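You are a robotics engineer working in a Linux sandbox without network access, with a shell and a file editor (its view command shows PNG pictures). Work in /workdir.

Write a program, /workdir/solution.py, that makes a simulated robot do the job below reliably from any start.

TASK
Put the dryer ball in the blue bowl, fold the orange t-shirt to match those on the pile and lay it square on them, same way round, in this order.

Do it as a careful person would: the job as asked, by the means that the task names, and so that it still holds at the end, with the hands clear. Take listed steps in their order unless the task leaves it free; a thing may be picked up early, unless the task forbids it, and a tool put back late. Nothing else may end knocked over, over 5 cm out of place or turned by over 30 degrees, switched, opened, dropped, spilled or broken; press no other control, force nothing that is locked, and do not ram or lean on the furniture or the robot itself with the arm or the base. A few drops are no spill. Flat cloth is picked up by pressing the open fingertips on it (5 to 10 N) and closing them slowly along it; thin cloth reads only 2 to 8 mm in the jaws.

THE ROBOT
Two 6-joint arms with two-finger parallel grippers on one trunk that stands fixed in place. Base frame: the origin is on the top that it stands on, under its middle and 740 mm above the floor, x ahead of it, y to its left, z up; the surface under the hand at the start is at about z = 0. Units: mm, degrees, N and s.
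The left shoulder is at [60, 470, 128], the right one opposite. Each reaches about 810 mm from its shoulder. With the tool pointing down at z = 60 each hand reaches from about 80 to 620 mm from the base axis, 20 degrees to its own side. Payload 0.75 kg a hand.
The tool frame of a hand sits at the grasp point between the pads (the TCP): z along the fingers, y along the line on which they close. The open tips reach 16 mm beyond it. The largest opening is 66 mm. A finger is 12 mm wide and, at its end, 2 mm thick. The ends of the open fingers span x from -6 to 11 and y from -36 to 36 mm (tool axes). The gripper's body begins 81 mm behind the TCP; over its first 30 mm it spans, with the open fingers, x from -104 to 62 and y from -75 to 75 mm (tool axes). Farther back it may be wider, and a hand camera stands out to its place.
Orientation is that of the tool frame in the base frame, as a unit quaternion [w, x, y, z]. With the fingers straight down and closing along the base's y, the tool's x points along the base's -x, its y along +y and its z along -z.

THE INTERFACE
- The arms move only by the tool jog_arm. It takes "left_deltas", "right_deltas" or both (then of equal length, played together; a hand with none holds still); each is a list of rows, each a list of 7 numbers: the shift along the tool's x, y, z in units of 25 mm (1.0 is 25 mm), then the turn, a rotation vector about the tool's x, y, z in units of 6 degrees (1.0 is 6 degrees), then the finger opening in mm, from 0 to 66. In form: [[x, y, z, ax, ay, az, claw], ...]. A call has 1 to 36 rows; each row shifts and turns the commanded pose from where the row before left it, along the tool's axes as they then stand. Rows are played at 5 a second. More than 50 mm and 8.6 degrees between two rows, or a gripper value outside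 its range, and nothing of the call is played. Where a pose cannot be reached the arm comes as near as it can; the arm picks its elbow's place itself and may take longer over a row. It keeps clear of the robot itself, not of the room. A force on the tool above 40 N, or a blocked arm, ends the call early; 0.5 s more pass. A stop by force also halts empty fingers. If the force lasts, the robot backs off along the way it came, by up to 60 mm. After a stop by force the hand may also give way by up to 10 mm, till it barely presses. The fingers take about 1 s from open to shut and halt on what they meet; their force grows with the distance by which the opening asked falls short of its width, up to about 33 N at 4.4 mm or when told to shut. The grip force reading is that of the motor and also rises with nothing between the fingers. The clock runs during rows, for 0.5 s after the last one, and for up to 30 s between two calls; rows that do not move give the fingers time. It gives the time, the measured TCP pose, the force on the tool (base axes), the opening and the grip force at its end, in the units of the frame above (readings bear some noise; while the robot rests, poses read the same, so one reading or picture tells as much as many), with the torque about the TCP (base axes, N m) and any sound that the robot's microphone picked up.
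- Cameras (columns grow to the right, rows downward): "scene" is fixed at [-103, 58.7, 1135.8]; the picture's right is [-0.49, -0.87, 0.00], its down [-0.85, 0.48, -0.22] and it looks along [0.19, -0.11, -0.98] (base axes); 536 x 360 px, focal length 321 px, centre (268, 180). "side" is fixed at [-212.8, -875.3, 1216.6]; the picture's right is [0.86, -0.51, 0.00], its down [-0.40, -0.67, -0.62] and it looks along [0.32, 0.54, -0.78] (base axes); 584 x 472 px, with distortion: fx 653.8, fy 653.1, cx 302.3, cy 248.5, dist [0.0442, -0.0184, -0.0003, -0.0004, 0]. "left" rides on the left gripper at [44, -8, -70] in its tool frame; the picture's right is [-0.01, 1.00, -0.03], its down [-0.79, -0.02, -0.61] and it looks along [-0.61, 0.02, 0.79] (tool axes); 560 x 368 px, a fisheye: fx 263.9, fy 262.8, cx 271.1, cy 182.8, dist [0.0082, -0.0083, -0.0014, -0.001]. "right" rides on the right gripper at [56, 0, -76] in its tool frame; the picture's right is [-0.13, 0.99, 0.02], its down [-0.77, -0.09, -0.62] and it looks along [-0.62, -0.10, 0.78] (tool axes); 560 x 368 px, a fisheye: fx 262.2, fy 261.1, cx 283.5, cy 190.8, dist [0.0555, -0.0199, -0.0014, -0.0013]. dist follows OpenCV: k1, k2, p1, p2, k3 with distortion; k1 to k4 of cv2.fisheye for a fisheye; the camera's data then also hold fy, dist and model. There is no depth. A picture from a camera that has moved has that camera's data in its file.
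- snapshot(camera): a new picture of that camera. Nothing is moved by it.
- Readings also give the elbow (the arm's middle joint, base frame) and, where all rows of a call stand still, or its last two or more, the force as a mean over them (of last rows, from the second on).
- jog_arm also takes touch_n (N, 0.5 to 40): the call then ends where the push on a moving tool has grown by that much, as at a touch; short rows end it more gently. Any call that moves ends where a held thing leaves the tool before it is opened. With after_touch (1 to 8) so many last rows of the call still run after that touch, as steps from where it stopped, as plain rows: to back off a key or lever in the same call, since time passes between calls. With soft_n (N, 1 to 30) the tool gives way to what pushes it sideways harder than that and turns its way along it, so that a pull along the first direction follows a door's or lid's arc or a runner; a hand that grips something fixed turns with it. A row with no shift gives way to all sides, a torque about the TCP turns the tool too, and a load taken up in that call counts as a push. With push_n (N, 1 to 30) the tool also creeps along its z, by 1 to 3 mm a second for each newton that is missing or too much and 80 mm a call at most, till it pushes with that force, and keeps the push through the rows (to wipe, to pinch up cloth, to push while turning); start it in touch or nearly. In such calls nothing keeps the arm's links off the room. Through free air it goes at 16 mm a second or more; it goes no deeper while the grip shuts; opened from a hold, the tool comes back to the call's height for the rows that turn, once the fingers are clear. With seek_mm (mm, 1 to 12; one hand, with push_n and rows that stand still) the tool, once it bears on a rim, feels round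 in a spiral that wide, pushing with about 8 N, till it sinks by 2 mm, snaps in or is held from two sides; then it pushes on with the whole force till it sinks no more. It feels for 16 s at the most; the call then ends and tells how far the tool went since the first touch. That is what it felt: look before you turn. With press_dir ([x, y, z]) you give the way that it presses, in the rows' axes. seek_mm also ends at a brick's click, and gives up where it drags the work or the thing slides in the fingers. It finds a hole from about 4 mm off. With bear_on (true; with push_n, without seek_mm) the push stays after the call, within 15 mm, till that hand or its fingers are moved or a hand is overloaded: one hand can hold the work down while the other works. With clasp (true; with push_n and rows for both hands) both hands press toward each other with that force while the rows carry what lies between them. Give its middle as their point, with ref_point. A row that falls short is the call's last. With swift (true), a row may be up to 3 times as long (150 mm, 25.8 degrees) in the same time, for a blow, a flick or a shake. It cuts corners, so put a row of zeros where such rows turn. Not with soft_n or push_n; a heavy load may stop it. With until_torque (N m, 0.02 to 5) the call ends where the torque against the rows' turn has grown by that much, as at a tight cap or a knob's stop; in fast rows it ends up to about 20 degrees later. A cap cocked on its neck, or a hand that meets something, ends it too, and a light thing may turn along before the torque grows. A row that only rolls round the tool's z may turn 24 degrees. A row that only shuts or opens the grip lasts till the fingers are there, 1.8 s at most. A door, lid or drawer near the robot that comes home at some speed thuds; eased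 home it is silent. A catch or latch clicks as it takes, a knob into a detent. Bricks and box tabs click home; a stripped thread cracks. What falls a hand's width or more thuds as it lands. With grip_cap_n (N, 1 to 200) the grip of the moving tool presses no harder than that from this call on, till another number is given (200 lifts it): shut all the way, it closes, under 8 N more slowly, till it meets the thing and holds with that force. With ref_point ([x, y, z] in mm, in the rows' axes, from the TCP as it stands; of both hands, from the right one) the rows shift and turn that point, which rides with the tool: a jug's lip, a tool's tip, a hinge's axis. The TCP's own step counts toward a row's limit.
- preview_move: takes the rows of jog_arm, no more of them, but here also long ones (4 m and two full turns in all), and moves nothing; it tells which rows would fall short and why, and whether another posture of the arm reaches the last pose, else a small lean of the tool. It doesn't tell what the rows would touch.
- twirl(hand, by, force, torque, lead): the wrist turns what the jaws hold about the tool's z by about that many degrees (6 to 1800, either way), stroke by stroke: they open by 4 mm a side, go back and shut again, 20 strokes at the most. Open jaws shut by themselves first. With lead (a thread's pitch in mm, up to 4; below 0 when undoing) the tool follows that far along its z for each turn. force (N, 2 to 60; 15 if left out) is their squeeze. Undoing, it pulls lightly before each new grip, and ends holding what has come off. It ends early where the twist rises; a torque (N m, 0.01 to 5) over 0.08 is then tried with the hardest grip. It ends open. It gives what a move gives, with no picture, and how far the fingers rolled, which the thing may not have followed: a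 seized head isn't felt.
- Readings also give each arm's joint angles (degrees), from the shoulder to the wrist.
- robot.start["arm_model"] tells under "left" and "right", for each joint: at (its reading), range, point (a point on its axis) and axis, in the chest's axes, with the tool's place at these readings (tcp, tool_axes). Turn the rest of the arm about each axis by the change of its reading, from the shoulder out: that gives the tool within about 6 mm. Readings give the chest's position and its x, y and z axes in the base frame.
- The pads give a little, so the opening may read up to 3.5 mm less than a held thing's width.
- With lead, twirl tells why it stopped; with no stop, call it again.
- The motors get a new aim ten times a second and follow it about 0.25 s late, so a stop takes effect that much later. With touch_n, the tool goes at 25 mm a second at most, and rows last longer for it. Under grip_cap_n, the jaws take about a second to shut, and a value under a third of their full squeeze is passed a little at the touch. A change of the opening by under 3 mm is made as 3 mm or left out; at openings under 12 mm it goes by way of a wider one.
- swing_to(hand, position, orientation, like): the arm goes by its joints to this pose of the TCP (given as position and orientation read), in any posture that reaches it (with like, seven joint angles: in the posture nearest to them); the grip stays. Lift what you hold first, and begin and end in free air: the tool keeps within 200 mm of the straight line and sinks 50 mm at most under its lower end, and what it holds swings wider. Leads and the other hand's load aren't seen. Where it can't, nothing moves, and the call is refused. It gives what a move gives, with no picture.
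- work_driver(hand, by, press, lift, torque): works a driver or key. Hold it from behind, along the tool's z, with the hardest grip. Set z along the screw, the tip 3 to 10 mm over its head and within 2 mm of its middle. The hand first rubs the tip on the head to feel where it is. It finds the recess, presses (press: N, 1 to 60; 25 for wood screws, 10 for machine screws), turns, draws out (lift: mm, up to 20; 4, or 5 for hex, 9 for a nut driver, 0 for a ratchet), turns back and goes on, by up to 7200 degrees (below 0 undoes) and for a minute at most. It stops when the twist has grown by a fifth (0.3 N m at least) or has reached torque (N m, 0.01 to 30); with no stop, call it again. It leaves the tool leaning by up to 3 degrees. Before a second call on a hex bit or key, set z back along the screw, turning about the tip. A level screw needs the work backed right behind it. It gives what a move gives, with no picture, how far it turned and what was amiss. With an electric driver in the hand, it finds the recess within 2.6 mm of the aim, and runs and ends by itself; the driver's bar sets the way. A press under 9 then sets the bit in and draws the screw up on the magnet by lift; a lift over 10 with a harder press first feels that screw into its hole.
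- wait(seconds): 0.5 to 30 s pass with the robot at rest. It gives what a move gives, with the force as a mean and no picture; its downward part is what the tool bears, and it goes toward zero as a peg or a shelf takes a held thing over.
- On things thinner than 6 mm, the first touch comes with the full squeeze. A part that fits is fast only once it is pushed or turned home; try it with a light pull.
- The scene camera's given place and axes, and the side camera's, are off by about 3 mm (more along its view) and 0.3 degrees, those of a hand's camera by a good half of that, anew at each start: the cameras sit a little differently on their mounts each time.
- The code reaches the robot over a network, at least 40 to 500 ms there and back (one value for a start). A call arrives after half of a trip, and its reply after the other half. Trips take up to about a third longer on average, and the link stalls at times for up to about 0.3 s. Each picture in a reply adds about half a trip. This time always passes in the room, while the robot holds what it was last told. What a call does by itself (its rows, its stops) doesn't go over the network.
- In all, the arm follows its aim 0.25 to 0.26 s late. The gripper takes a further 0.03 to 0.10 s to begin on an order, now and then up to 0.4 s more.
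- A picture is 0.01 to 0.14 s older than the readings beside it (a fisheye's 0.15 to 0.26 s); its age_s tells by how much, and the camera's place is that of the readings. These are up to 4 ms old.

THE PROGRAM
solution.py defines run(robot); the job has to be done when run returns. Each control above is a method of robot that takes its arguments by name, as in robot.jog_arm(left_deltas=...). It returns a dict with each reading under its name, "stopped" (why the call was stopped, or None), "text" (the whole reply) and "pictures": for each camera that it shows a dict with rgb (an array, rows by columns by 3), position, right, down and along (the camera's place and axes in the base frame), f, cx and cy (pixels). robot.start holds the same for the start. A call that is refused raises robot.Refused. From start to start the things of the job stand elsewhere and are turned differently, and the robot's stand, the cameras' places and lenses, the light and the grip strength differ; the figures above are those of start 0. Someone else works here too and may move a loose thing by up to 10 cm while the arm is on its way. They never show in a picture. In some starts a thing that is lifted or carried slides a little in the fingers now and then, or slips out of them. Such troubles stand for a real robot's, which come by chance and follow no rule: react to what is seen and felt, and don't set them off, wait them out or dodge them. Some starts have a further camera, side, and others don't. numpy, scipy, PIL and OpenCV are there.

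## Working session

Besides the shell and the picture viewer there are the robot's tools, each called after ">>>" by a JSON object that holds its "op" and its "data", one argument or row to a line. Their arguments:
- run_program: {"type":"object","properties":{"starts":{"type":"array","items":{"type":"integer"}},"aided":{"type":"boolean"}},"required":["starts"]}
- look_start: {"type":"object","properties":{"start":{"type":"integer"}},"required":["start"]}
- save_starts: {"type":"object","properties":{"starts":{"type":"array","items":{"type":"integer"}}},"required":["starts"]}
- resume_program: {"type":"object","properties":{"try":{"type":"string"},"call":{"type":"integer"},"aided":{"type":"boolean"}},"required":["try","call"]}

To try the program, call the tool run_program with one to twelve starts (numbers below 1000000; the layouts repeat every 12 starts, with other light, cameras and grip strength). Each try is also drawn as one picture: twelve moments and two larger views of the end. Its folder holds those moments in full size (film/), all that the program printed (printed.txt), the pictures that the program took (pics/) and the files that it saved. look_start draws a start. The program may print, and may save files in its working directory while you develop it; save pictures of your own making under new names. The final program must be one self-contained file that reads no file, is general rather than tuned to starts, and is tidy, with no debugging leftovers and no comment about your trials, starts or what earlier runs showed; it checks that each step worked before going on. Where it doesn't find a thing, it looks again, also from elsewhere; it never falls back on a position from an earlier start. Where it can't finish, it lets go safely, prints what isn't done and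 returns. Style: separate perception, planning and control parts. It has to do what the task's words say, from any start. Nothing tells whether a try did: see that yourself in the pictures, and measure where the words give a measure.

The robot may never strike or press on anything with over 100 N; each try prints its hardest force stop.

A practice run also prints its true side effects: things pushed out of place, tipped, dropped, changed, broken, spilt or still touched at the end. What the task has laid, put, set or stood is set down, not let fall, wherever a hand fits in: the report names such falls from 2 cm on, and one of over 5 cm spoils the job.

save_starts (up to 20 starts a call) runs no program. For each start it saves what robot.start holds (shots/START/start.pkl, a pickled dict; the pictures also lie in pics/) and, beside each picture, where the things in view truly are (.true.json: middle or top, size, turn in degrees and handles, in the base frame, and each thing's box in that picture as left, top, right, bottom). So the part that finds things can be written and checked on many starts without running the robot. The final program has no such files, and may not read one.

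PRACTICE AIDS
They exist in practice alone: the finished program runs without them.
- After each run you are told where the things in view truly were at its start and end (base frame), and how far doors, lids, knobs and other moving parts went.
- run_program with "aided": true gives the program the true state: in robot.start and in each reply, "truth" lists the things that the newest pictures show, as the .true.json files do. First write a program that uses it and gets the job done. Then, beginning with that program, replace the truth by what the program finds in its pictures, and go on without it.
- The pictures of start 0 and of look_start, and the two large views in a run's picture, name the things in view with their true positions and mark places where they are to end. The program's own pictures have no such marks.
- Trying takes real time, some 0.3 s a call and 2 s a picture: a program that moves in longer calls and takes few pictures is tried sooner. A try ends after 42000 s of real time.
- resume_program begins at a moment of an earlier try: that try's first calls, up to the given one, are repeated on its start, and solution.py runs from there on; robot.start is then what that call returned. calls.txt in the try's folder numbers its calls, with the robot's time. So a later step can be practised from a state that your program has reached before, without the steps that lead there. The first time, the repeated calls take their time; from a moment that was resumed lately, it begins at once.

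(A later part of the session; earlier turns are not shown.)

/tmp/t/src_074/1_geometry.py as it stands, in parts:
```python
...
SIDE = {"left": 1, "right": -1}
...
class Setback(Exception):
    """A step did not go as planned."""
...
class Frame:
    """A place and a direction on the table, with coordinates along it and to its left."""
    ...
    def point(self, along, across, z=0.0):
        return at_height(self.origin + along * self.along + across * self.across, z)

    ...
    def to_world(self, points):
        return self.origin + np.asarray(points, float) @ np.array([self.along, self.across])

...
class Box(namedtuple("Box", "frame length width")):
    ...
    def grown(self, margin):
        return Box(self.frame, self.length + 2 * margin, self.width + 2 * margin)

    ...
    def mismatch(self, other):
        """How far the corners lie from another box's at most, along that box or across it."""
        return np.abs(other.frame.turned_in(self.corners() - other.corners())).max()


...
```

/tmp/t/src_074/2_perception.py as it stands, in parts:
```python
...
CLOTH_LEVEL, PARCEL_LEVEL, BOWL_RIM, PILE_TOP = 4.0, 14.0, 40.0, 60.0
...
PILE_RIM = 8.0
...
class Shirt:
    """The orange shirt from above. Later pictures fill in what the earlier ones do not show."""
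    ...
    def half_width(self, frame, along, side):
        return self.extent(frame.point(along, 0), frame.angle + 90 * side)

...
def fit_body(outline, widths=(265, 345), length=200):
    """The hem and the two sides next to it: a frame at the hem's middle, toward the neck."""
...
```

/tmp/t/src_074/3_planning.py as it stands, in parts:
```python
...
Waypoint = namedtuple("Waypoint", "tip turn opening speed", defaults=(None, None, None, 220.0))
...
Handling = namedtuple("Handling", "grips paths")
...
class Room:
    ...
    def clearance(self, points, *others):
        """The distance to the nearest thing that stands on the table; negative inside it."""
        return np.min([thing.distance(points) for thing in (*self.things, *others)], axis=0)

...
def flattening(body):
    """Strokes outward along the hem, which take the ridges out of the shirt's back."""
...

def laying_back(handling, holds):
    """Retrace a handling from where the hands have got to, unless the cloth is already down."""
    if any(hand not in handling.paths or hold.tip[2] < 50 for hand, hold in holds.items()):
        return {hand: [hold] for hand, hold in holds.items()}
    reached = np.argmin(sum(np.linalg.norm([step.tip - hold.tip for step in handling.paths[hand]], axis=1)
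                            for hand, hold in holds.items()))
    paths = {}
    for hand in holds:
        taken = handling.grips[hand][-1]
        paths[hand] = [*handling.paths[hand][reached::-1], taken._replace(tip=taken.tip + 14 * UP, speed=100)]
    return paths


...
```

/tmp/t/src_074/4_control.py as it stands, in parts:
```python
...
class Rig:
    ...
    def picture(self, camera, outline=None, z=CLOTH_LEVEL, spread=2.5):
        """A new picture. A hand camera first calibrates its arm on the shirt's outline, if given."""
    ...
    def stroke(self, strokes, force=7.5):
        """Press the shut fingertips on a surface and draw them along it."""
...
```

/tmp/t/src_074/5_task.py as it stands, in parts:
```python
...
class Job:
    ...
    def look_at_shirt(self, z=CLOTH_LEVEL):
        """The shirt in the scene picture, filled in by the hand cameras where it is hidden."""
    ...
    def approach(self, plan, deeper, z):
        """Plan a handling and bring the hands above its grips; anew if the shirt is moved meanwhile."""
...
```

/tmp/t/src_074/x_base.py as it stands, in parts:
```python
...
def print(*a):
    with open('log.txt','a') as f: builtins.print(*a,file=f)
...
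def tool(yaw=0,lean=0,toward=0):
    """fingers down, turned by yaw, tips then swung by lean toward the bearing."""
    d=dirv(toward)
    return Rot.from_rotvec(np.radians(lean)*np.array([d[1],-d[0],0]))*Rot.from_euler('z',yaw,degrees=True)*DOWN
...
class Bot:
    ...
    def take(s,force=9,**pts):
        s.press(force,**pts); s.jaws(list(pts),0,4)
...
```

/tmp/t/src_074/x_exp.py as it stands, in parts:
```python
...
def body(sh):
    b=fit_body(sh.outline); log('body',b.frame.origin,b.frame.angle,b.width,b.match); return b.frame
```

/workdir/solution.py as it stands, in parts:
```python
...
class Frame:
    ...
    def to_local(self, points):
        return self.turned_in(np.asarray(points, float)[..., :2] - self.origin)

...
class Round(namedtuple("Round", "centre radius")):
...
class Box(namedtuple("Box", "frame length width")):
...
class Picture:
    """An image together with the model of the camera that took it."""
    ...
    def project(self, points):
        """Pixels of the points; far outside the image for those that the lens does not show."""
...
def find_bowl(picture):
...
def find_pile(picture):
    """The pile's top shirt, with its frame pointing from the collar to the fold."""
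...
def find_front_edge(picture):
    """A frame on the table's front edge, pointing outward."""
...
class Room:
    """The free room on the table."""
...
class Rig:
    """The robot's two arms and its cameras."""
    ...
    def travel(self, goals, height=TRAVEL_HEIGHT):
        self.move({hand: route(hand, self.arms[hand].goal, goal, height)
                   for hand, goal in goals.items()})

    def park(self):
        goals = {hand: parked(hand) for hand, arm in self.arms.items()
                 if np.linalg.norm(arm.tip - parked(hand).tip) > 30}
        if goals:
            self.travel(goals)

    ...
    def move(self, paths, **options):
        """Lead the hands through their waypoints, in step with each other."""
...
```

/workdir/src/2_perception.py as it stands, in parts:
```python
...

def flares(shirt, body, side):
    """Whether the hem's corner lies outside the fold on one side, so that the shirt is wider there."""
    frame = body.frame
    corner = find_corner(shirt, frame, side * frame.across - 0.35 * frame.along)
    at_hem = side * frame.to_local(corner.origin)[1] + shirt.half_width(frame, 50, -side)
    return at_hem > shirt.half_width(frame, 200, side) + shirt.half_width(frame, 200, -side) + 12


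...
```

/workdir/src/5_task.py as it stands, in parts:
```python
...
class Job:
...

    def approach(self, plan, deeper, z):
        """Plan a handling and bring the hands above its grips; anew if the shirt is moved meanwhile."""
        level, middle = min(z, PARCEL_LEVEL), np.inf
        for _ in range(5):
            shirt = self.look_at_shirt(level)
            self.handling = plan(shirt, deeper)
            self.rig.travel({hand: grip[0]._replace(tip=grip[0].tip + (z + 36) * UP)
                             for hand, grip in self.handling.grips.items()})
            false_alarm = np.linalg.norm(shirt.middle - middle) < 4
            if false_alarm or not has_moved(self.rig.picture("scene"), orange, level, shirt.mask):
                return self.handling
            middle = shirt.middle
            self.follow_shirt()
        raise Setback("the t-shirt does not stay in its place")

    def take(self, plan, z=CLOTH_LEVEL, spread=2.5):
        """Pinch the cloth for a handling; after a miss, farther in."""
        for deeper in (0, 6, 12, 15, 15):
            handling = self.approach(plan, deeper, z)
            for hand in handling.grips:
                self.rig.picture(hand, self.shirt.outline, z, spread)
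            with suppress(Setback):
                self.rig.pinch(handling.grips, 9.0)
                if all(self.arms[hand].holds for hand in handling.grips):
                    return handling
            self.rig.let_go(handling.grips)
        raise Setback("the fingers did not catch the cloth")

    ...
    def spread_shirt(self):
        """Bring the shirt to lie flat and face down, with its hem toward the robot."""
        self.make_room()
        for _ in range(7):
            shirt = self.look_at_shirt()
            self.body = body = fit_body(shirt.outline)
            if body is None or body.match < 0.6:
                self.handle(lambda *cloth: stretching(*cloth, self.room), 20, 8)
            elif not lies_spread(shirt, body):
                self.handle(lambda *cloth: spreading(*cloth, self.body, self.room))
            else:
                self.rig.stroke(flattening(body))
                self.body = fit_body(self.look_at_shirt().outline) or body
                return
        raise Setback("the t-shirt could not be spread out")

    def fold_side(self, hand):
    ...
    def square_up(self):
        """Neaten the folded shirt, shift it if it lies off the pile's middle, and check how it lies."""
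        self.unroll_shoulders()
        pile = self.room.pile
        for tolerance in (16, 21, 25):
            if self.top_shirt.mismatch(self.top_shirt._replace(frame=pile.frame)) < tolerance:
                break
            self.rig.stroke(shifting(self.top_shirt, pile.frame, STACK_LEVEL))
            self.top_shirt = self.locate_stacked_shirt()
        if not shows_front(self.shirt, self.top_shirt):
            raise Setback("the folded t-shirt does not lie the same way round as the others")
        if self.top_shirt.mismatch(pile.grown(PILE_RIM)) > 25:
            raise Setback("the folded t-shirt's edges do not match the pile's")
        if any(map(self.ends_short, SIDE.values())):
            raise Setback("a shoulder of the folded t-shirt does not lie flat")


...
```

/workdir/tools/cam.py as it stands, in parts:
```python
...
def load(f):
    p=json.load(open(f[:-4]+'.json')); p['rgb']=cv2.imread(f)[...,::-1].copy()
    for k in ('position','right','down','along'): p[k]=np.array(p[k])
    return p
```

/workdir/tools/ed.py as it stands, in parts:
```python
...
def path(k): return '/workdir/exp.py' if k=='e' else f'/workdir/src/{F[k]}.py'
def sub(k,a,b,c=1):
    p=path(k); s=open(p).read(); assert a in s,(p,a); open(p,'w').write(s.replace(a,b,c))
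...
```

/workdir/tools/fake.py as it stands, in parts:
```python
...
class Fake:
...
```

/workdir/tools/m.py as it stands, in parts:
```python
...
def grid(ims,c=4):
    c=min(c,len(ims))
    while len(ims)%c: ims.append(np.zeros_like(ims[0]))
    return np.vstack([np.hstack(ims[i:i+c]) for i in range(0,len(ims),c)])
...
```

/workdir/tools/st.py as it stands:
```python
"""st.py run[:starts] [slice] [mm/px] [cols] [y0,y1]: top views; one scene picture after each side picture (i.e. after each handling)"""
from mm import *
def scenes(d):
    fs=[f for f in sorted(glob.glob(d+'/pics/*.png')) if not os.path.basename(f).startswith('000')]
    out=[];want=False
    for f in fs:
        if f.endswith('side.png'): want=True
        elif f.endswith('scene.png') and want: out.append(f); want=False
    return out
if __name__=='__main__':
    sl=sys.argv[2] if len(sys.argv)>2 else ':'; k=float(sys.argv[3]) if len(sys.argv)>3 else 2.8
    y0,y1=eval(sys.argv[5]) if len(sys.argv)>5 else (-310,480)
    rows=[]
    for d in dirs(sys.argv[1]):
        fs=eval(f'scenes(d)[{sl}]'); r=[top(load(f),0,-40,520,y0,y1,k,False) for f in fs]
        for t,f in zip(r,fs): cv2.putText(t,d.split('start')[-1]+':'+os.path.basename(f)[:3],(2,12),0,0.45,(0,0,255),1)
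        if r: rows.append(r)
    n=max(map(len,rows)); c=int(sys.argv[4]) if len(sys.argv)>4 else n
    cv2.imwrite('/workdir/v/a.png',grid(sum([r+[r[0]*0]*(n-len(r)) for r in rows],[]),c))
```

View /workdir/v/a.png

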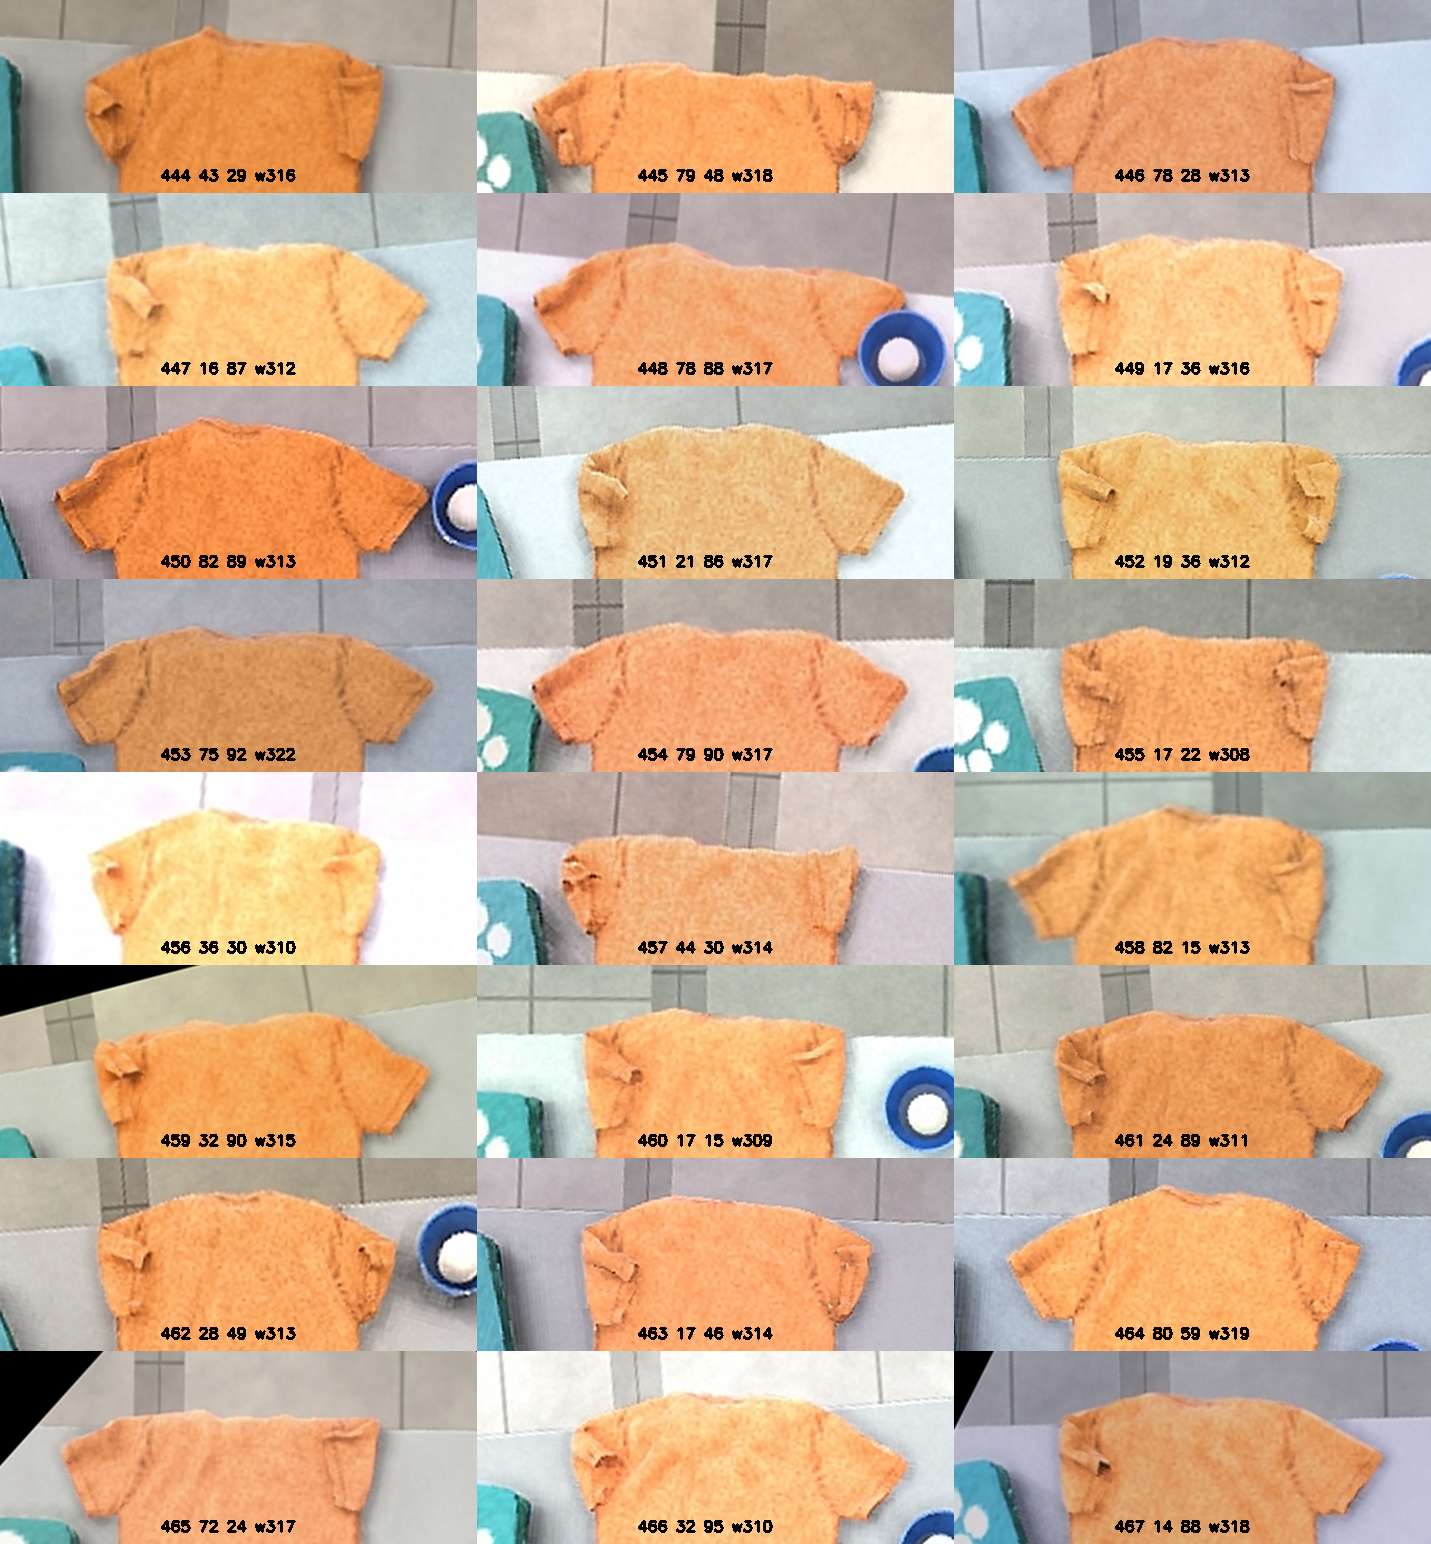

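```bash
cd /workdir/tools; cat > /tmp/t/slm.py <<'E'
import sys; sys.path[:0]=['/workdir','/workdir/tools','/tmp/t']
from st import *
import solution as S, pickle
R=[]
for o in pickle.load(open('/tmp/t/dbl.pkl','rb')):
    sh=S.Shirt([S.Picture(load(o[8]))]); b=S.fit_body(sh.outline)
    for s,r in ((1,o[1]),(-1,o[2])):
        R.append([s,r,b.width]+[sh.half_width(b.frame,a,s)-b.width/2 for a in (290,300,310,320,330)])
R=np.array(R); np.save('/tmp/t/slm.npy',R); np.set_printoptions(precision=0,suppress=True,linewidth=200)
for s in (1,-1):
    g=R[(R[:,0]==s)&(R[:,1]>68)]; print(s,len(g),g.mean(0),g.std(0),g.min(0),g.max(0))
    print(' all at 310',np.sort(R[R[:,0]==s][:,5]))
E
python /tmp/t/slm.py; sed -n 1,20p ../src/2_perception.py; sed -n 1,21p ../src/3_planning.py;  sed -n 95,147p ../src/3_planning.py
```

```text
1 41 [  1.  79. 316.  63.  68.  73.  77.  78.] [0. 5. 3. 5. 5. 5. 5. 8.] [  1.  68. 308.  54.  57.  61.  64.  44.] [  1.  90. 322.  78.  82.  85.  88.  90.]
 all at 310 [ 8. 11. 11. 12. 14. 14. 14. 14. 14. 14. 15. 16. 16. 17. 17. 18. 19. 19. 20. 20. 20. 22. 24. 25. 26. 27. 27. 29. 29. 29. 31. 31. 32. 35. 36. 38. 40. 40. 42. 61. 61. 61. 65. 67. 68. 68. 68. 69. 70.
 70. 71. 71. 71. 72. 72. 72. 72. 72. 73. 73. 74. 74. 75. 75. 75. 75. 75. 75. 75. 75. 76. 77. 78. 78. 79. 79. 81. 82. 82. 82. 85.]
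-1 37 [ -1.  88. 315.  66.  73.  80.  86.  88.] [0. 5. 5. 7. 7. 7. 6. 5.] [ -1.  70. 298.  33.  40.  52.  69.  68.] [ -1.  96. 322.  78.  86.  92.  98.  94.]
 all at 310 [ 9. 11. 13. 14. 15. 16. 16. 18. 19. 19. 19. 20. 20. 20. 22. 22. 22. 22. 22. 23. 23. 23. 23. 23. 24. 27. 27. 28. 30. 30. 30. 30. 31. 36. 39. 40. 41. 41. 42. 43. 44. 45. 45. 50. 52. 70. 71. 72. 74.
 76. 77. 77. 77. 77. 78. 78. 79. 79. 79. 79. 79. 80. 80. 81. 81. 82. 82. 82. 82. 83. 83. 83. 83. 84. 85. 86. 87. 88. 88. 89. 92.]
# ======================================================================================
# Perception
# ======================================================================================

CELL = 2.0
GRID_ORIGIN = np.array([-240.0, -620.0])
GRID = GRID_ORIGIN + CELL * np.moveaxis(np.indices((430, 620)), 0, -1)
# The shirts reach in here; wooden tops beside the table, which are warm in colour too, do not.
BETWEEN_ARMS = (np.abs(GRID[..., 1]) < 440) & (GRID[..., 0] > 0)
CLOTH_LEVEL, PARCEL_LEVEL, BOWL_RIM, PILE_TOP = 4.0, 14.0, 40.0, 60.0
STACK_LEVEL = PILE_TOP + PARCEL_LEVEL
# How far the pile's rounded edges reach beyond the flat top that is measured.
PILE_RIM = 8.0
# Two distances from the hem between which the shirt's sides are straight.
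SIDE_STATIONS = (50, 220)

Outline = namedtuple("Outline", "points normals")
Body = namedtuple("Body", "frame width match")


# ======================================================================================
# Planning
# ======================================================================================

WIDE_OPEN = 66.0
TRAVEL_HEIGHT = 110.0
SLIDE_RADIUS = 300.0
HEM_LINE = TRUNK_RADIUS + 27
HEM_GRIP, HEM_SHORT, SIDE_GRIP = 25.0, 48.0, 46.0
# How far the hanging parcel swings on to the left when it is carried to the pile.
SWING = 18.0

Waypoint = namedtuple("Waypoint", "tip turn opening speed", defaults=(None, None, None, 220.0))
# For each hand, the waypoints on which its fingers close along a surface, and those that follow.
Handling = namedtuple("Handling", "grips paths")

# Half of a spread t-shirt's outline, from the middle of its hem to the middle of its neck.
SHIRT_SHAPE = np.array([(0, 0), (0, 168), (70, 168), (265, 160), (268, 195), (352, 225), (405, 140),
                        (420, 60), (408, 0)], float)


class Room:
    """The free room on the table."""

    def __init__(self, edge, bowl, pile):
        self.edge, self.bowl, self.pile = edge, bowl, pile
        self.things = [bowl, pile.grown(PILE_RIM), Round(np.zeros(2), TRUNK_RADIUS), *ARM_FEET]

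    def with_pile(self, pile):
        return Room(self.edge, self.bowl, pile)

    def clearance(self, points, *others):
        """The distance to the nearest thing that stands on the table; negative inside it."""
        return np.min([thing.distance(points) for thing in (*self.things, *others)], axis=0)

    def has_finger_room(self, tip, outward):
        """Whether an open finger, which spreads outward toward the hand, can come down at a point."""
        knuckle = tip + 14 * heading(outward)
        return self.bowl.distance(tip) > 10 and self.pile.distance(knuckle) > PILE_RIM + 17

    def overhang(self, points):
        return self.edge.to_local(points)[..., 0]

    def free_spot(self, *others):
        """A bare spot that both hands reach."""
        free = np.min([self.clearance(GRID, *others), -self.overhang(GRID) - 20, GRID[..., 0] - 60], axis=0)
        stretch = np.maximum(*(reach(hand, GRID) for hand in HANDS))
        merit = np.minimum(free, 65) - 0.02 * stretch - 0.4 * np.maximum(stretch - 570, 0)
        return GRID[np.unravel_index(np.argmax(merit), merit.shape)]

    def lane(self, x):
        """The free stretch across the table, as its lowest and highest y, at a distance ahead."""
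        ys = np.arange(-292.0, 293.0, 4.0)
        points = level_points(x + np.arange(-50, 51, 25), ys, 0)[..., :2]
        free = ys[largest(self.clearance(points).min(axis=0) > 10)]
        return free[0], free[-1]

    def crowding(self, place):
        """How badly a shirt that is spread along a frame, and a hand at its left corner, are hemmed in."""
        half = np.concatenate([np.linspace(a, b, 5) for a, b in zip(SHIRT_SHAPE[1:], SHIRT_SHAPE[2:])])
        shape = place.to_world(np.concatenate([half, half * [1, -1], np.linspace((25, 180), (70, 180), 10)]))
        return np.sum(np.maximum(24 - self.clearance(shape), 0) ** 2)

    def folding_place(self):
        """Where the spread shirt fits best: a frame from its hem, by the trunk, to its neck."""
        def cost(place):
            return (self.crowding(place) + 3 * (place.angle - self.edge.angle / 2) ** 2
                    + 0.15 * place.origin[1] ** 2 + 0.3 * max(place.point(290, 0)[1], 0) ** 2)

        # Off the middle, a corner of the folded hem lies before the trunk and needs room for a finger.
        places = (Frame((HEM_LINE + 0.7 * max(abs(y - 4) - 14, 0), y), angle)
                  for y in range(-40, 61, 4) for angle in range(-7, 8))
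        return min(places, key=cost)
```

```bash
cd /workdir; sed -n 1,132p src/5_task.py; sed -n 34,68p src/4_control.py; sed -n 97,169p src/4_control.py; grep -n -A8 "^def tool\|^def swung" src/1_geometry.py; cat tools/ed.py
```

```text
# ======================================================================================
# The job
# ======================================================================================

LOOKOUTS = [(290, 330), (120, 200), (300, 60), (300, -360), (120, -200), (300, -60)]
# Each further look at the same spot is taken a step aside, since a finger may hide part of the thing.
SIDESTEPS = [0, 0, 30, -30, 55, -55]
BALL_GRIP, FULL_GRIP = 14, 200
BESIDE_BOWL = np.array([85.0, -40.0])
# Measuring raises ValueError where the cloth lacks the edge that a step looks for.
TROUBLES = (Setback, ValueError)


class Job:
    """The steps of the job; each one looks first and checks its result."""

    def __init__(self, robot):
        self.rig = Rig(robot)
        self.arms = self.rig.arms
        self.room = self.shirt = self.body = None
        self.pile_home = self.top_shirt = None
        self.handling = Handling({}, {})

    def attempt(self, name, step, tries):
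        try:
            self.persist(step, tries)
        except TROUBLES as trouble:
            print(f"Not done: {name} ({trouble}).")
            return False
        return True

    def persist(self, step, tries):
        """Try a step till it works. After each setback the hands set down what they hold."""
        for remaining in reversed(range(tries)):
            try:
                return step()
            except TROUBLES:
                self.free_hands()
                if not remaining:
                    raise

    def free_hands(self):
        for _ in range(3):
            holds = {hand: arm.goal for hand, arm in self.arms.items() if arm.holds}
            with_ball = [hand for hand in holds if self.arms[hand].width > 35]
            with suppress(*TROUBLES):
                if with_ball:
                    self.move_ball_to(with_ball[0], self.room.free_spot(Shirt([self.rig.picture("scene")])))
                elif holds:
                    self.lay(laying_back(self.handling, holds))
                return self.rig.park()
            self.rig.swing_aside()

    # ---- looking ---------------------------------------------------------------------

    def search(self, finder, name, side, colour=None, z=0.0):
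        """Find a thing in the scene picture, else from above with the hands.

        They look where its colour was glimpsed at height z, or else all over the table, one side first.
        """
        self.rig.park()
        picture = scene = self.rig.picture("scene")
        found = finder(picture)
        for lookout, aside in zip(sorted(LOOKOUTS, key=lambda spot: -side * spot[1]), SIDESTEPS):
            if found is not None:
                break
            spot = colour and glimpse(picture, colour, z)
            spot = lookout if spot is None else spot
            hand = nearest_hand(spot)
            self.rig.travel({other: viewpoint(hand, spot, aside) if other == hand else parked(other)
                             for other in HANDS})
            picture = self.rig.picture(hand)
            if colour:
                align(picture, scene, colour, z)
            found = finder(picture)
        self.rig.park()
        if found is None:
            raise Setback(f"{name} was not found")
        return found

    def locate_pile(self):
        return self.search(find_pile, "the pile", 1, teal, PILE_TOP)

    def locate_stacked_shirt(self):
        parcel = box_around(self.look_at_shirt(STACK_LEVEL).mask, self.room.pile.frame.angle)
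        if min(parcel.length, parcel.width) < 140:
            raise Setback("the folded t-shirt was not seen whole")
        return parcel

    def locate_parcel(self):
        parcel = box_around(self.look_at_shirt(PARCEL_LEVEL).mask, self.body.frame.angle)
        if not (190 < parcel.length < 270 and 150 < parcel.width < 220):
            raise Setback("the folded t-shirt does not have the size of those on the pile")
        return parcel

    def locate_ball(self, expected=np.inf):
        return self.search(lambda picture: find_ball(picture, expected), "the dryer ball", 1)

    def look_at_shirt(self, z=CLOTH_LEVEL):
        """The shirt in the scene picture, filled in by the hand cameras where it is hidden."""
        self.rig.park()
        pictures = [self.rig.picture("scene")]
        shirt = Shirt(pictures, z)
        for lookout in LOOKOUTS:
            partly_seen = shirt.area > 1500 and len(shirt.cut_off) >= 40
            if shirt.area > 8000 and (not partly_seen or len(pictures) > 2):
                self.shirt = shirt
                return shirt
            spot = np.median(shirt.cut_off, axis=0) if partly_seen else lookout
            hand = nearest_hand(spot)
            self.rig.travel({hand: viewpoint(hand, np.clip(spot, (170, -400), (330, 400)))})
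            pictures.append(self.rig.picture(hand, shirt.outline, z, spread=5.0))
            align(pictures[-1], pictures[0], orange, z)
            self.rig.park()
            shirt = Shirt(pictures, z)
        raise Setback("the orange t-shirt was not found")

    def survey(self):
        pile = self.locate_pile()
        bowl = self.search(find_bowl, "the blue bowl", -1, deep_blue, BOWL_RIM)
        self.room = Room(self.search(find_front_edge, "the table's edge", -1), bowl, pile)

    def get_bearings(self):
        self.rig.swing_aside()
        self.survey()
        self.pile_home = self.room.pile.frame
        spot = self.room.free_spot(self.look_at_shirt(), self.locate_ball())
        for hand in HANDS:
            self.rig.feel_table(hand, spot, tool(reach_bearing(hand, spot)))
            self.rig.park()

    # ---- the ball --------------------------------------------------------------------
    @property
    def tip(self):
        return self.calibration.corrected(*self.reading)[0]

    @property
    def goal(self):
        return Waypoint(*self.calibration.corrected(*self.raised(*self.command, -SAG)), self.opening)

    @property
    def holds(self):
        return self.opening < 1 and self.width > 0.7

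    @property
    def lag(self):
        """How far sideways the fingertips have come to rest from their goal."""
        return np.clip((self.tip - self.goal.tip)[:2], -6, 6)

    @property
    def stiffness(self):
        """Newtons for each mm by which the fingertips are commanded into the table."""
        return float(np.clip(1.2 * (510 / reach(self.hand, self.tip)) ** 2.5, 0.5, 4.0))

    def raised(self, tip, turn, angle):
        shoulder, spin = SHOULDER[self.hand], swung(angle, reach_bearing(self.hand, tip))
        return shoulder + spin.apply(tip - shoulder), spin * turn

    def command_for(self, tip, turn):
        """The pose to command for a true one, leaned as the reach demands; None if out of reach."""
        outward = reach_bearing(self.hand, tip)
        for lean in sorted(range(-40, 100, 2), key=abs):
            command = self.raised(*self.calibration.corrected(tip, swung(lean, outward) * turn, -1), SAG)
            if Posture(self.hand, *command).feasible():
                return command
        return None

    def picture(self, camera, outline=None, z=CLOTH_LEVEL, spread=2.5):
        """A new picture. A hand camera first calibrates its arm on the shirt's outline, if given."""
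        picture = Picture(self.robot.snapshot(camera=camera)["pictures"][camera])
        arm = self.arms.get(camera)
        if arm and outline:
            arm.calibration.observe_outline(*arm.reading, picture.position, shirt_edge_rays(picture),
                                            outline, z, spread)
        if arm:
            picture.displace(*arm.calibration.error(*arm.reading))
        return picture

    def fits(self, hand, waypoint):
        """Whether a hand clears the trunk there, both truly and as the robot itself reckons."""
        tip, turn, opening, _ = waypoint
        poses = (tip, turn), self.arms[hand].calibration.corrected(tip, turn, -1)
        return all(clears_trunk(hand, *pose, opening) for pose in poses)

    def travel(self, goals, height=TRAVEL_HEIGHT):
        self.move({hand: route(hand, self.arms[hand].goal, goal, height)
                   for hand, goal in goals.items()})

    def park(self):
        goals = {hand: parked(hand) for hand, arm in self.arms.items()
                 if np.linalg.norm(arm.tip - parked(hand).tip) > 30}
        if goals:
            self.travel(goals)

    def swing_aside(self):
        """Park the empty, raised hands by their joints. Unlike rows, this bends a straightened arm."""
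        for hand, arm in self.arms.items():
            if arm.holds or arm.tip[2] < TRAVEL_HEIGHT - 15:
                continue
            tip, turn = arm.command_for(*parked(hand)[:2])
            position, orientation = tip - turn.apply(TCP_TO_TIP), np.roll(turn.as_quat(), 1)
            with suppress(self.robot.Refused):
                reply = self.robot.swing_to(hand=hand, position=position.tolist(),
                                            orientation=orientation.tolist(), like=EASY_POSTURE)
                arm.read(reply)
                arm.command = arm.reading if reply["stopped"] else (tip, turn)

    def move(self, paths, **options):
        """Lead the hands through their waypoints, in step with each other."""
        rows = {hand: [] for hand in paths}
        legs = {hand: self._legs(hand, path) for hand, path in paths.items()}
        for index in range(max(map(len, legs.values()))):
            leg = {hand: own[min(index, len(own) - 1)] for hand, own in legs.items()}
            count = max(self.arms[hand].rows_needed(command, speed, options.get("swift"))
                        for hand, (command, _, speed) in leg.items())
            for hand, (command, opening, _) in leg.items():
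                rows[hand] += self.arms[hand].rows_to(command, opening, count)
        self._play(rows, options)

    def _legs(self, hand, path):
        arm = self.arms[hand]
        last, legs = arm.goal, []
        for waypoint in path:
            last = Waypoint(*(old if new is None else new for old, new in zip(last, waypoint)))
            command = arm.command_for(last.tip, last.turn)
            if command is None:
                raise Setback(f"the {hand} hand cannot reach {np.round(last.tip)}")
            legs.append((command, last.opening, last.speed))
        return legs

    def _play(self, rows, options):
        for first in range(0, max(map(len, rows.values())), ROWS_PER_CALL):
            part = {hand + "_deltas": own[first:first + ROWS_PER_CALL] for hand, own in rows.items()}
            try:
                reply = self.robot.jog_arm(**part, **options)
            except self.robot.Refused as refusal:
                reply = dict(self.robot.wait(seconds=0.5), stopped=str(refusal))
            for arm in self.arms.values():
                arm.read(reply)
            if reply["stopped"] or "out of reach" in reply["text"]:
55:def swung(lean, toward):
56-    """The rotation that swings downward fingertips by an angle toward a bearing."""
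57-    x, y = heading(toward)
58-    return Rotation.from_rotvec([lean * y, -lean * x, 0.0], degrees=True)
59-
60-
61:def tool(yaw, lean=0.0, toward=0.0):
62-    """Fingers down and turned by yaw; their tips then swung by lean toward a bearing."""
63-    return swung(lean, toward) * Rotation.from_euler("yz", [180.0, yaw], degrees=True)
64-
65-
66-def yaw_of(turn):
67-    x, y, _, _ = turn.as_quat()
68-    return wrapped(-2 * np.degrees(np.arctan2(x, y)))
69-
import os
F={'g':'1_geometry','q':'2_perception','p':'3_planning','c':'4_control','t':'5_task','x':'x_debug'}
def path(k): return '/workdir/exp.py' if k=='e' else f'/workdir/src/{F[k]}.py'
def sub(k,a,b,c=1):
    p=path(k); s=open(p).read(); assert a in s,(p,a); open(p,'w').write(s.replace(a,b,c))
def between(k,a,b,new):
    p=path(k); s=open(p).read(); i=s.index(a); j=s.index(b,i+1) if b else len(s); open(p,'w').write(s[:i]+new+s[j:])
```

```bash
cd /workdir/tools; grep -n -A32 "^class Box" ../src/1_geometry.py; grep -n -A40 "^class Frame" ../src/1_geometry.py | head -48; cat /tmp/t/pl.py | head -40; cat ../mk ../mkf
```

```text
112:class Box(namedtuple("Box", "frame length width")):
113-    def distance(self, points):
114-        beyond = np.abs(self.frame.to_local(points)) - [self.length / 2, self.width / 2]
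115-        return np.linalg.norm(np.maximum(beyond, 0), axis=-1) + np.minimum(beyond.max(axis=-1), 0)
116-
117-    def grown(self, margin):
118-        return Box(self.frame, self.length + 2 * margin, self.width + 2 * margin)
119-
120-    def corners(self):
121-        return self.frame.to_world(np.array(list(product((-0.5, 0.5), repeat=2))) * self[1:])
122-
123-    def mismatch(self, other):
124-        """How far the corners lie from another box's at most, along that box or across it."""
125-        return np.abs(other.frame.turned_in(self.corners() - other.corners())).max()
126-
127-
128-ARM_FEET = [Box(Frame((5, 470 * side), 0), 320, 220) for side in SIDE.values()]
129-
130-
131-class Posture:
132-    """The elbow-up posture of an arm for a pose of its fingertips."""
133-
134-    def __init__(self, hand, tip, turn):
135-        _, closing, fingers = turn.as_matrix().T
136-        shoulder = SHOULDER[hand]
137-        wrist = np.asarray(tip, float) - WRIST_TO_TIP * fingers
138-        span = wrist - shoulder
139-        self.stretch = float(np.linalg.norm(span))
140-        length = min(self.stretch, UPPER_ARM + FOREARM - 0.1)
141-        rise = np.arctan2(span[2], np.hypot(span[0], span[1]))
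142-        upper = rise + np.arccos((UPPER_ARM**2 + length**2 - FOREARM**2) / (2 * UPPER_ARM * length))
143-        outward = unit(at_height(span, 0))
144-        hinge = np.cross(UP, outward)
79:class Frame:
80-    """A place and a direction on the table, with coordinates along it and to its left."""
81-
82-    def __init__(self, origin, angle):
83-        self.origin = np.array(origin[:2], float)
84-        self.angle = float(wrapped(angle))
85-        self.along, self.across = heading(angle), heading(angle + 90)
86-
87-    def point(self, along, across, z=0.0):
88-        return at_height(self.origin + along * self.along + across * self.across, z)
89-
90-    def moved(self, along, across=0.0):
91-        return Frame(self.point(along, across), self.angle)
92-
93-    def carried(self, before, after):
94-        """This frame, carried along by a thing that has moved from one frame to another."""
95-        return Frame(after.to_world(before.to_local(self.origin)), self.angle + after.angle - before.angle)
96-
97-    def to_world(self, points):
98-        return self.origin + np.asarray(points, float) @ np.array([self.along, self.across])
99-
100-    def to_local(self, points):
101-        return self.turned_in(np.asarray(points, float)[..., :2] - self.origin)
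102-
103-    def turned_in(self, vectors):
104-        return vectors @ np.array([self.along, self.across]).T
105-
106-
107-class Round(namedtuple("Round", "centre radius")):
108-    def distance(self, points):
109-        return np.linalg.norm(np.asarray(points)[..., :2] - self.centre, axis=-1) - self.radius
110-
111-
112-class Box(namedtuple("Box", "frame length width")):
113-    def distance(self, points):
114-        beyond = np.abs(self.frame.to_local(points)) - [self.length / 2, self.width / 2]
115-        return np.linalg.norm(np.maximum(beyond, 0), axis=-1) + np.minimum(beyond.max(axis=-1), 0)
116-
117-    def grown(self, margin):
118-        return Box(self.frame, self.length + 2 * margin, self.width + 2 * margin)
119-
import sys; sys.path[:0]=['/workdir','/workdir/tools']
from crop import *
from fake import Fake
import solution as S, time, pickle
S.log=lambda *a:0
EDGE=[(480,-2.5),(452,-6),(468,2),(462,5),(470,-2.5),(468,0),(472,-3.5),(490,-1),(456,-2.5),(458,1),(460,.5),(462,1)]
class Sh(S.Shirt):
    def __init__(s,F,poly):
        m=np.zeros(S.GRID.shape[:2],np.uint8); cv2.fillPoly(m,[np.int32((F.to_world(poly)-S.GRID_ORIGIN)/2)[:,::-1]],1); s.mask=m>0; s.outline=S.outline_of(s.mask)
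FULL=np.r_[S.SHIRT_SHAPE,S.SHIRT_SHAPE[::-1]*[1,-1]]; rect=lambda a,b,w:np.array([(a,w),(b,w),(b,-w),(a,-w)],float)
ALL=[]
for k in range(13):
    T=truth(k)
    if k==12: EDGE.append((462,5)); T={'enamel bowl':dict(centre=[384.,-358]),'folded t-shirt':dict(centre=[243.,160],yaw=106)}
    if k==3: T['folded t-shirt']=dict(centre=[230.,246],yaw=107.4)
    room=S.Room(S.Frame((EDGE[k][0],0),EDGE[k][1]),S.Round(np.array(T['enamel bowl']['centre'][:2]),60),S.Box(S.Frame(T['folded t-shirt']['centre'],T['folded t-shirt']['yaw']-90),214,177))
    rig=S.Rig(Fake(k,[])); rig.park(); out=[]
    def go(name,H):
        try:
            g=H.grips
            rig.travel({h:x[0] for h,x in g.items()}); L=lambda:[int(np.degrees(np.arccos(min(1,-rig.arms[h].command[1].as_matrix()[2,2])))) for h in S.HANDS]; a=L()
            if 0: a+=[int(np.degrees((rig.arms[h].command[1]*g[h][0].turn.inv()).magnitude())) for h in S.HANDS]+[int(x[0].opening) for x in g.values()]
            rig.move(g)
            for h in g:
                r=[S.Posture(h,*c[0]).roll for c in rig._legs(h,g[h][-1:]+H.paths[h])]
                if np.abs(np.diff(r)).max()>170: out.append(f'WRAP {h} {np.int_(r)}')
            rig.move(H.paths)
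            out.append(f'{name}{a}{L()}'.replace(' ','')); rig.let_go(g); rig.park()
        except S.Setback as e: out.append(f'{name} FAIL {e}')
    d0=room.slide_for_room(); home=room.pile; out.append(f'crowd {room.crowding(room.folding_place()):.0f} d0={d0}'); room=S.Room(room.edge,room.bowl,S.slid(home,0,d0)); pl=room.folding_place(); 0
    sh=Sh(S.Frame((400,0),180),rect(0,290,157)); go('s2',S.spreading(sh,0,S.fit_body(sh.outline),room))
    sh=Sh(pl,FULL)
    for h in S.HANDS: go('f',S.sleeve_fold(sh,0,S.Body(pl,312,1),h,room))
    fl=np.array([(0,0),(0,95),(30,140),(120,90),(415,90)],float); sh=Sh(pl,np.r_[fl,fl[::-1]*[1,-1]])
    for h in S.HANDS: go('c',S.corner_fold(sh,0,S.Body(pl,312,1),h,room))
    sh=Sh(pl,rect(0,415,92)); H=S.drawing_in(sh,0,S.Body(pl,312,1),lambda h,w:S.clears_trunk(h,*w[:3])); P=S.half_fold(H.grips,S.Frame(pl.point(320,0),pl.angle)); go('h',H._replace(paths={h:H.paths[h]+P[h] for h in P}))
    sh=Sh(pl,rect(115,345,90)); hang=165; parcel=S.box_around(sh.mask,0); R=rig.arms['right'].command_for
    S.log=lambda *a:out.append(np.round(a[1:])); d=S.slide_for_reach(room.pile,d0,parcel,hang,R); S.log=lambda *a:0; pile=S.slid(room.pile,d0,d)
    for p,a,b in ((home,0,d0),(room.pile,d0,d),(pile,d,0)):
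        if a!=b: w=S.sliding(p,a,b); out.append(int(w[0].opening)); rig.travel({'left':w[0]}); rig.move({'left':w}); rig.park()
#!/bin/sh
cd /workdir; cat src/[1-5]_*.py src/x_debug.py exp.py > solution.py; python tools/lint.py solution.py; date
#!/bin/sh
cd /workdir; cat src/[1-5]_*.py > solution.py; python tools/lint.py solution.py; date
```

```bash
cd /workdir/tools; diff -rq ../src /tmp/t/src_074; python - <<'E'
from ed import *
sub('q','''SIDE_STATIONS = (50, 220)
''','''SIDE_STATIONS = (50, 220)
# How far from the hem the middle of a cuff lies.
CUFF_STATION = 314
''')
sub('q','''def flares(shirt, body, side):''','''def sleeve_flap(shirt, body, side):
    """A frame that points out of a sleeve's end, and how much of the sleeve lies turned back there."""
    out = shirt.half_width(body.frame, CUFF_STATION, side)
    end = Frame(body.frame.point(CUFF_STATION, side * out), body.frame.angle + 97 * side)
    return end, 0.745 * body.width - out


def flares(shirt, body, side):''')
sub('p','''def laying_back(handling, holds):''','''def cuff_track(shirt, body, side, room):
    """The two ends of a stroke that rolls a turned-back sleeve out; None if it is flat or hemmed in."""
    end, flap = sleeve_flap(shirt, body, side)
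    for beyond in np.arange(flap + 12, flap / 3, -2.0) if flap > 22 else ():
        if room.clearance(np.linspace(end.origin, end.to_world((beyond, 0)))).min() > 30:
            return [end.point(along, 0, 2 * CLOTH_LEVEL) for along in (11 - flap, beyond)]
    return None


def turning_out(shirt, body, room):
    """Strokes that roll the turned-back sleeves out. A hand that has none pins its shoulder down."""
    frame, strokes = body.frame, {}
    for hand, side in SIDE.items():
        pin = frame.point(CUFF_STATION + 10, side * (body.width / 2 - 30), CLOTH_LEVEL)
        strokes[hand] = [Waypoint(tip, tool(frame.angle, 5, frame.angle - 90 * side), 0.0, 50)
                         for tip in cuff_track(shirt, body, side, room) or (pin, pin)]
    return Handling(strokes, {})


def laying_back(handling, holds):''')
sub('t','''    def approach(self, plan, deeper, z):''','''    def approach(self, plan, deeper=0, z=CLOTH_LEVEL, spread=2.5):''')
sub('t','''level, shirt.mask):
                return self.handling''','''level, shirt.mask):
                for hand in self.handling.grips:
                    self.rig.picture(hand, shirt.outline, z, spread)
                return self.handling''')
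sub('t','''    def take(self, plan, z=CLOTH_LEVEL, spread=2.5):''','''    def take(self, plan, *sight):''')
sub('t','''            handling = self.approach(plan, deeper, z)
            for hand in handling.grips:
                self.rig.picture(hand, self.shirt.outline, z, spread)
''','''            handling = self.approach(plan, deeper, *sight)
''')
sub('t','''                self.rig.stroke(flattening(body))
                self.body = fit_body(self.look_at_shirt().outline) or body
                return
        raise Setback("the t-shirt could not be spread out")
''','''                return self.smooth_shirt()
        raise Setback("the t-shirt could not be spread out")

    def stroke_shirt(self, strokes):
        self.rig.stroke(strokes)
        self.body = fit_body(self.look_at_shirt().outline) or self.body

    def smooth_shirt(self):
        """Stroke the hem flat, and then the sleeves that lie turned back."""
        self.stroke_shirt(flattening(self.body))
        for _ in range(2):
            if any(cuff_track(self.shirt, self.body, side, self.room) for side in SIDE.values()):
                handling = self.approach(lambda shirt, _: turning_out(shirt, self.body, self.room))
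                self.stroke_shirt(handling.grips)
''')
sub('t','''        if self.top_shirt.mismatch(pile.grown(PILE_RIM)) > 25:
            raise Setback("the folded t-shirt's edges do not match the pile's")
''','''        model = pile.grown(PILE_RIM)
        if max(self.top_shirt.mismatch(model), *np.abs(np.subtract(self.top_shirt[1:], model[1:]))) > 25:
            raise Setback("the folded t-shirt's edges do not match the pile's")
''')
E
cd ..; ./mkf; awk 'length>110' src/[1-5]*.py; cat /tmp/t/smoke.py | head -30; sed -n 80,93p src/3_planning.py
```

```text
unused []
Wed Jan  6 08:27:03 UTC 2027
import sys,os; sys.path[:0]=['/workdir','/workdir/tools']
from st import *
from fake import Fake
os.chdir('/tmp/t')
import solution as S
d='/workdir/runs/031_start213'; st=[d+'/pics/000_scene.png']+scenes(d)
class F(Fake):
    def snapshot(s,camera):
        s.scenes=st[:1]; return Fake.snapshot(s,camera)
L=[]; S.log=lambda *a:L.append(' '.join(map(str,a)))
old=S.Job.lay
def lay(s,*a,**k):
    old(s,*a,**k)
    if len(st)>1: st.pop(0)
S.Job.lay=lay
fb=S.find_ball; B=fb(S.Picture(load(st[0]))); S.find_ball=lambda p,e=np.inf: B if np.ndim(e)==0 else B._replace(centre=np.array(e))
Q=[True]*9+[False]; S.ball_in_bowl=lambda p:Q.pop(); osh=S.shifting; S.shifting=lambda *a:(setattr(S,"clears_trunk",lambda *a:True),osh(*a))[1]
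S.find_pile=lambda p:S.Box(S.Frame((204,274),2),214,177)
of=S.Shirt.far_end; S.Shirt.far_end=lambda s,f:np.subtract(of(s,f),(50*(sys._getframe(1).f_code.co_name=="lift_parcel"),0))
r=F(9,[]); S.run(r); j=S.Job(S.Spy(r)); j.survey(); j.slide_pile(0,-30)
print('\n'.join(l[:1500 if l.startswith('FAIL') else 150] for l in L if not l.startswith(('[','   ','found'))))
    return Waypoint(tip, turn, WIDE_OPEN)


def route(hand, start, goal, height=TRAVEL_HEIGHT):
    """Up, across and down again; in front of the trunk, and without winding the wrist up."""
    first, last = (at_height(end.tip, max(end.tip[2], height)) for end in (start, goal))
    middle = (first + last) / 2
    if first[1] * last[1] < 0:
        middle[0] = max(middle[0], 170)
    roll = np.mean([wrapped(yaw_of(end.turn) - reach_bearing(hand, end.tip)) for end in (start, goal)])
    return [Waypoint(first, speed=goal.speed),
            Waypoint(middle, tool(reach_bearing(hand, middle) + roll), goal.opening, goal.speed),
            goal._replace(tip=last), goal._replace(speed=min(goal.speed, 170))]
```

```bash
cd /workdir/tools; rm -f ../v/a.png; cat > /tmp/t/slp.py <<'E'
import sys; sys.path[:0]=['/workdir','/workdir/tools','/tmp/t']
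from st import *
from fake import Fake
import solution as S, pickle
ims=[]
for o in pickle.load(open('/tmp/t/dbl.pkl','rb')):
    if not any(o[0].startswith(a) for a in sys.argv[2:]): continue
    q=S.Picture(load(o[8])); sh=S.Shirt([q]); b=S.fit_body(sh.outline); k=1.3
    room=S.Room(S.find_front_edge(q) or S.Frame((460,0),0),S.find_bowl(q) or S.Round(np.array([300,-900.]),60),S.find_pile(q) or S.Box(S.Frame((300,900),0),200,170))
    u,v=np.meshgrid(np.arange(440,240,-k),np.arange(310,-310,-k),indexing='ij')
    px=q.project(np.dstack([b.frame.to_world(np.dstack([u,v])),np.full(u.shape,4)])).astype(np.float32)
    im=cv2.remap(q.rgb,px[...,0],px[...,1],cv2.INTER_CUBIC).clip(0,255).astype(np.uint8)[...,::-1].copy()
    if any(S.cuff_track(sh,b,s,room) for s in (1,-1)):
        H=S.turning_out(sh,b,room).grips; rig=S.Rig(Fake(0,[])); rig.park()
        rig.travel({h:w[0] for h,w in H.items()}); L=lambda:[int(np.degrees(np.arccos(min(1,-rig.arms[h].command[1].as_matrix()[2,2])))) for h in S.HANDS]; a=L(); rig.move(H); print(o[0][-3:],a,L(),end='; ')
        for w in H.values():
            P=[tuple(int(x) for x in ((np.array([440,310])-b.frame.to_local(x.tip))/k)[::-1]) for x in w]
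            cv2.line(im,*P,(255,0,0),1); cv2.circle(im,P[0],3,(255,0,0),1)
    cv2.putText(im,o[0].split('start')[-1],(220,140),0,0.5,(0,0,0),2); ims.append(im)
cv2.imwrite('/workdir/v/a.png',grid(ims,int(sys.argv[1])))
E
python /tmp/t/slp.py 3 074 064
```

```text
444 [5, 5] [5, 5]; 445 [5, 5] [5, 5]; 446 [5, 5] [5, 5]; 447 [5, 5] [5, 5]; 449 [5, 5] [5, 5]; 451 [5, 5] [5, 5]; 452 [5, 5] [5, 5]; 455 [5, 5] [5, 5]; 456 [5, 5] [5, 5]; 457 [5, 5] [5, 5]; 458 [5, 5] [5, 5]; 459 [5, 5] [5, 5]; 460 [5, 5] [5, 5]; 461 [5, 5] [5, 5]; 462 [5, 5] [5, 5]; 463 [5, 5] [5, 5]; 464 [5, 5] [5, 5]; 465 [5, 5] [5, 5]; 466 [5, 5] [5, 5]; 467 [5, 5] [5, 5]; 
```

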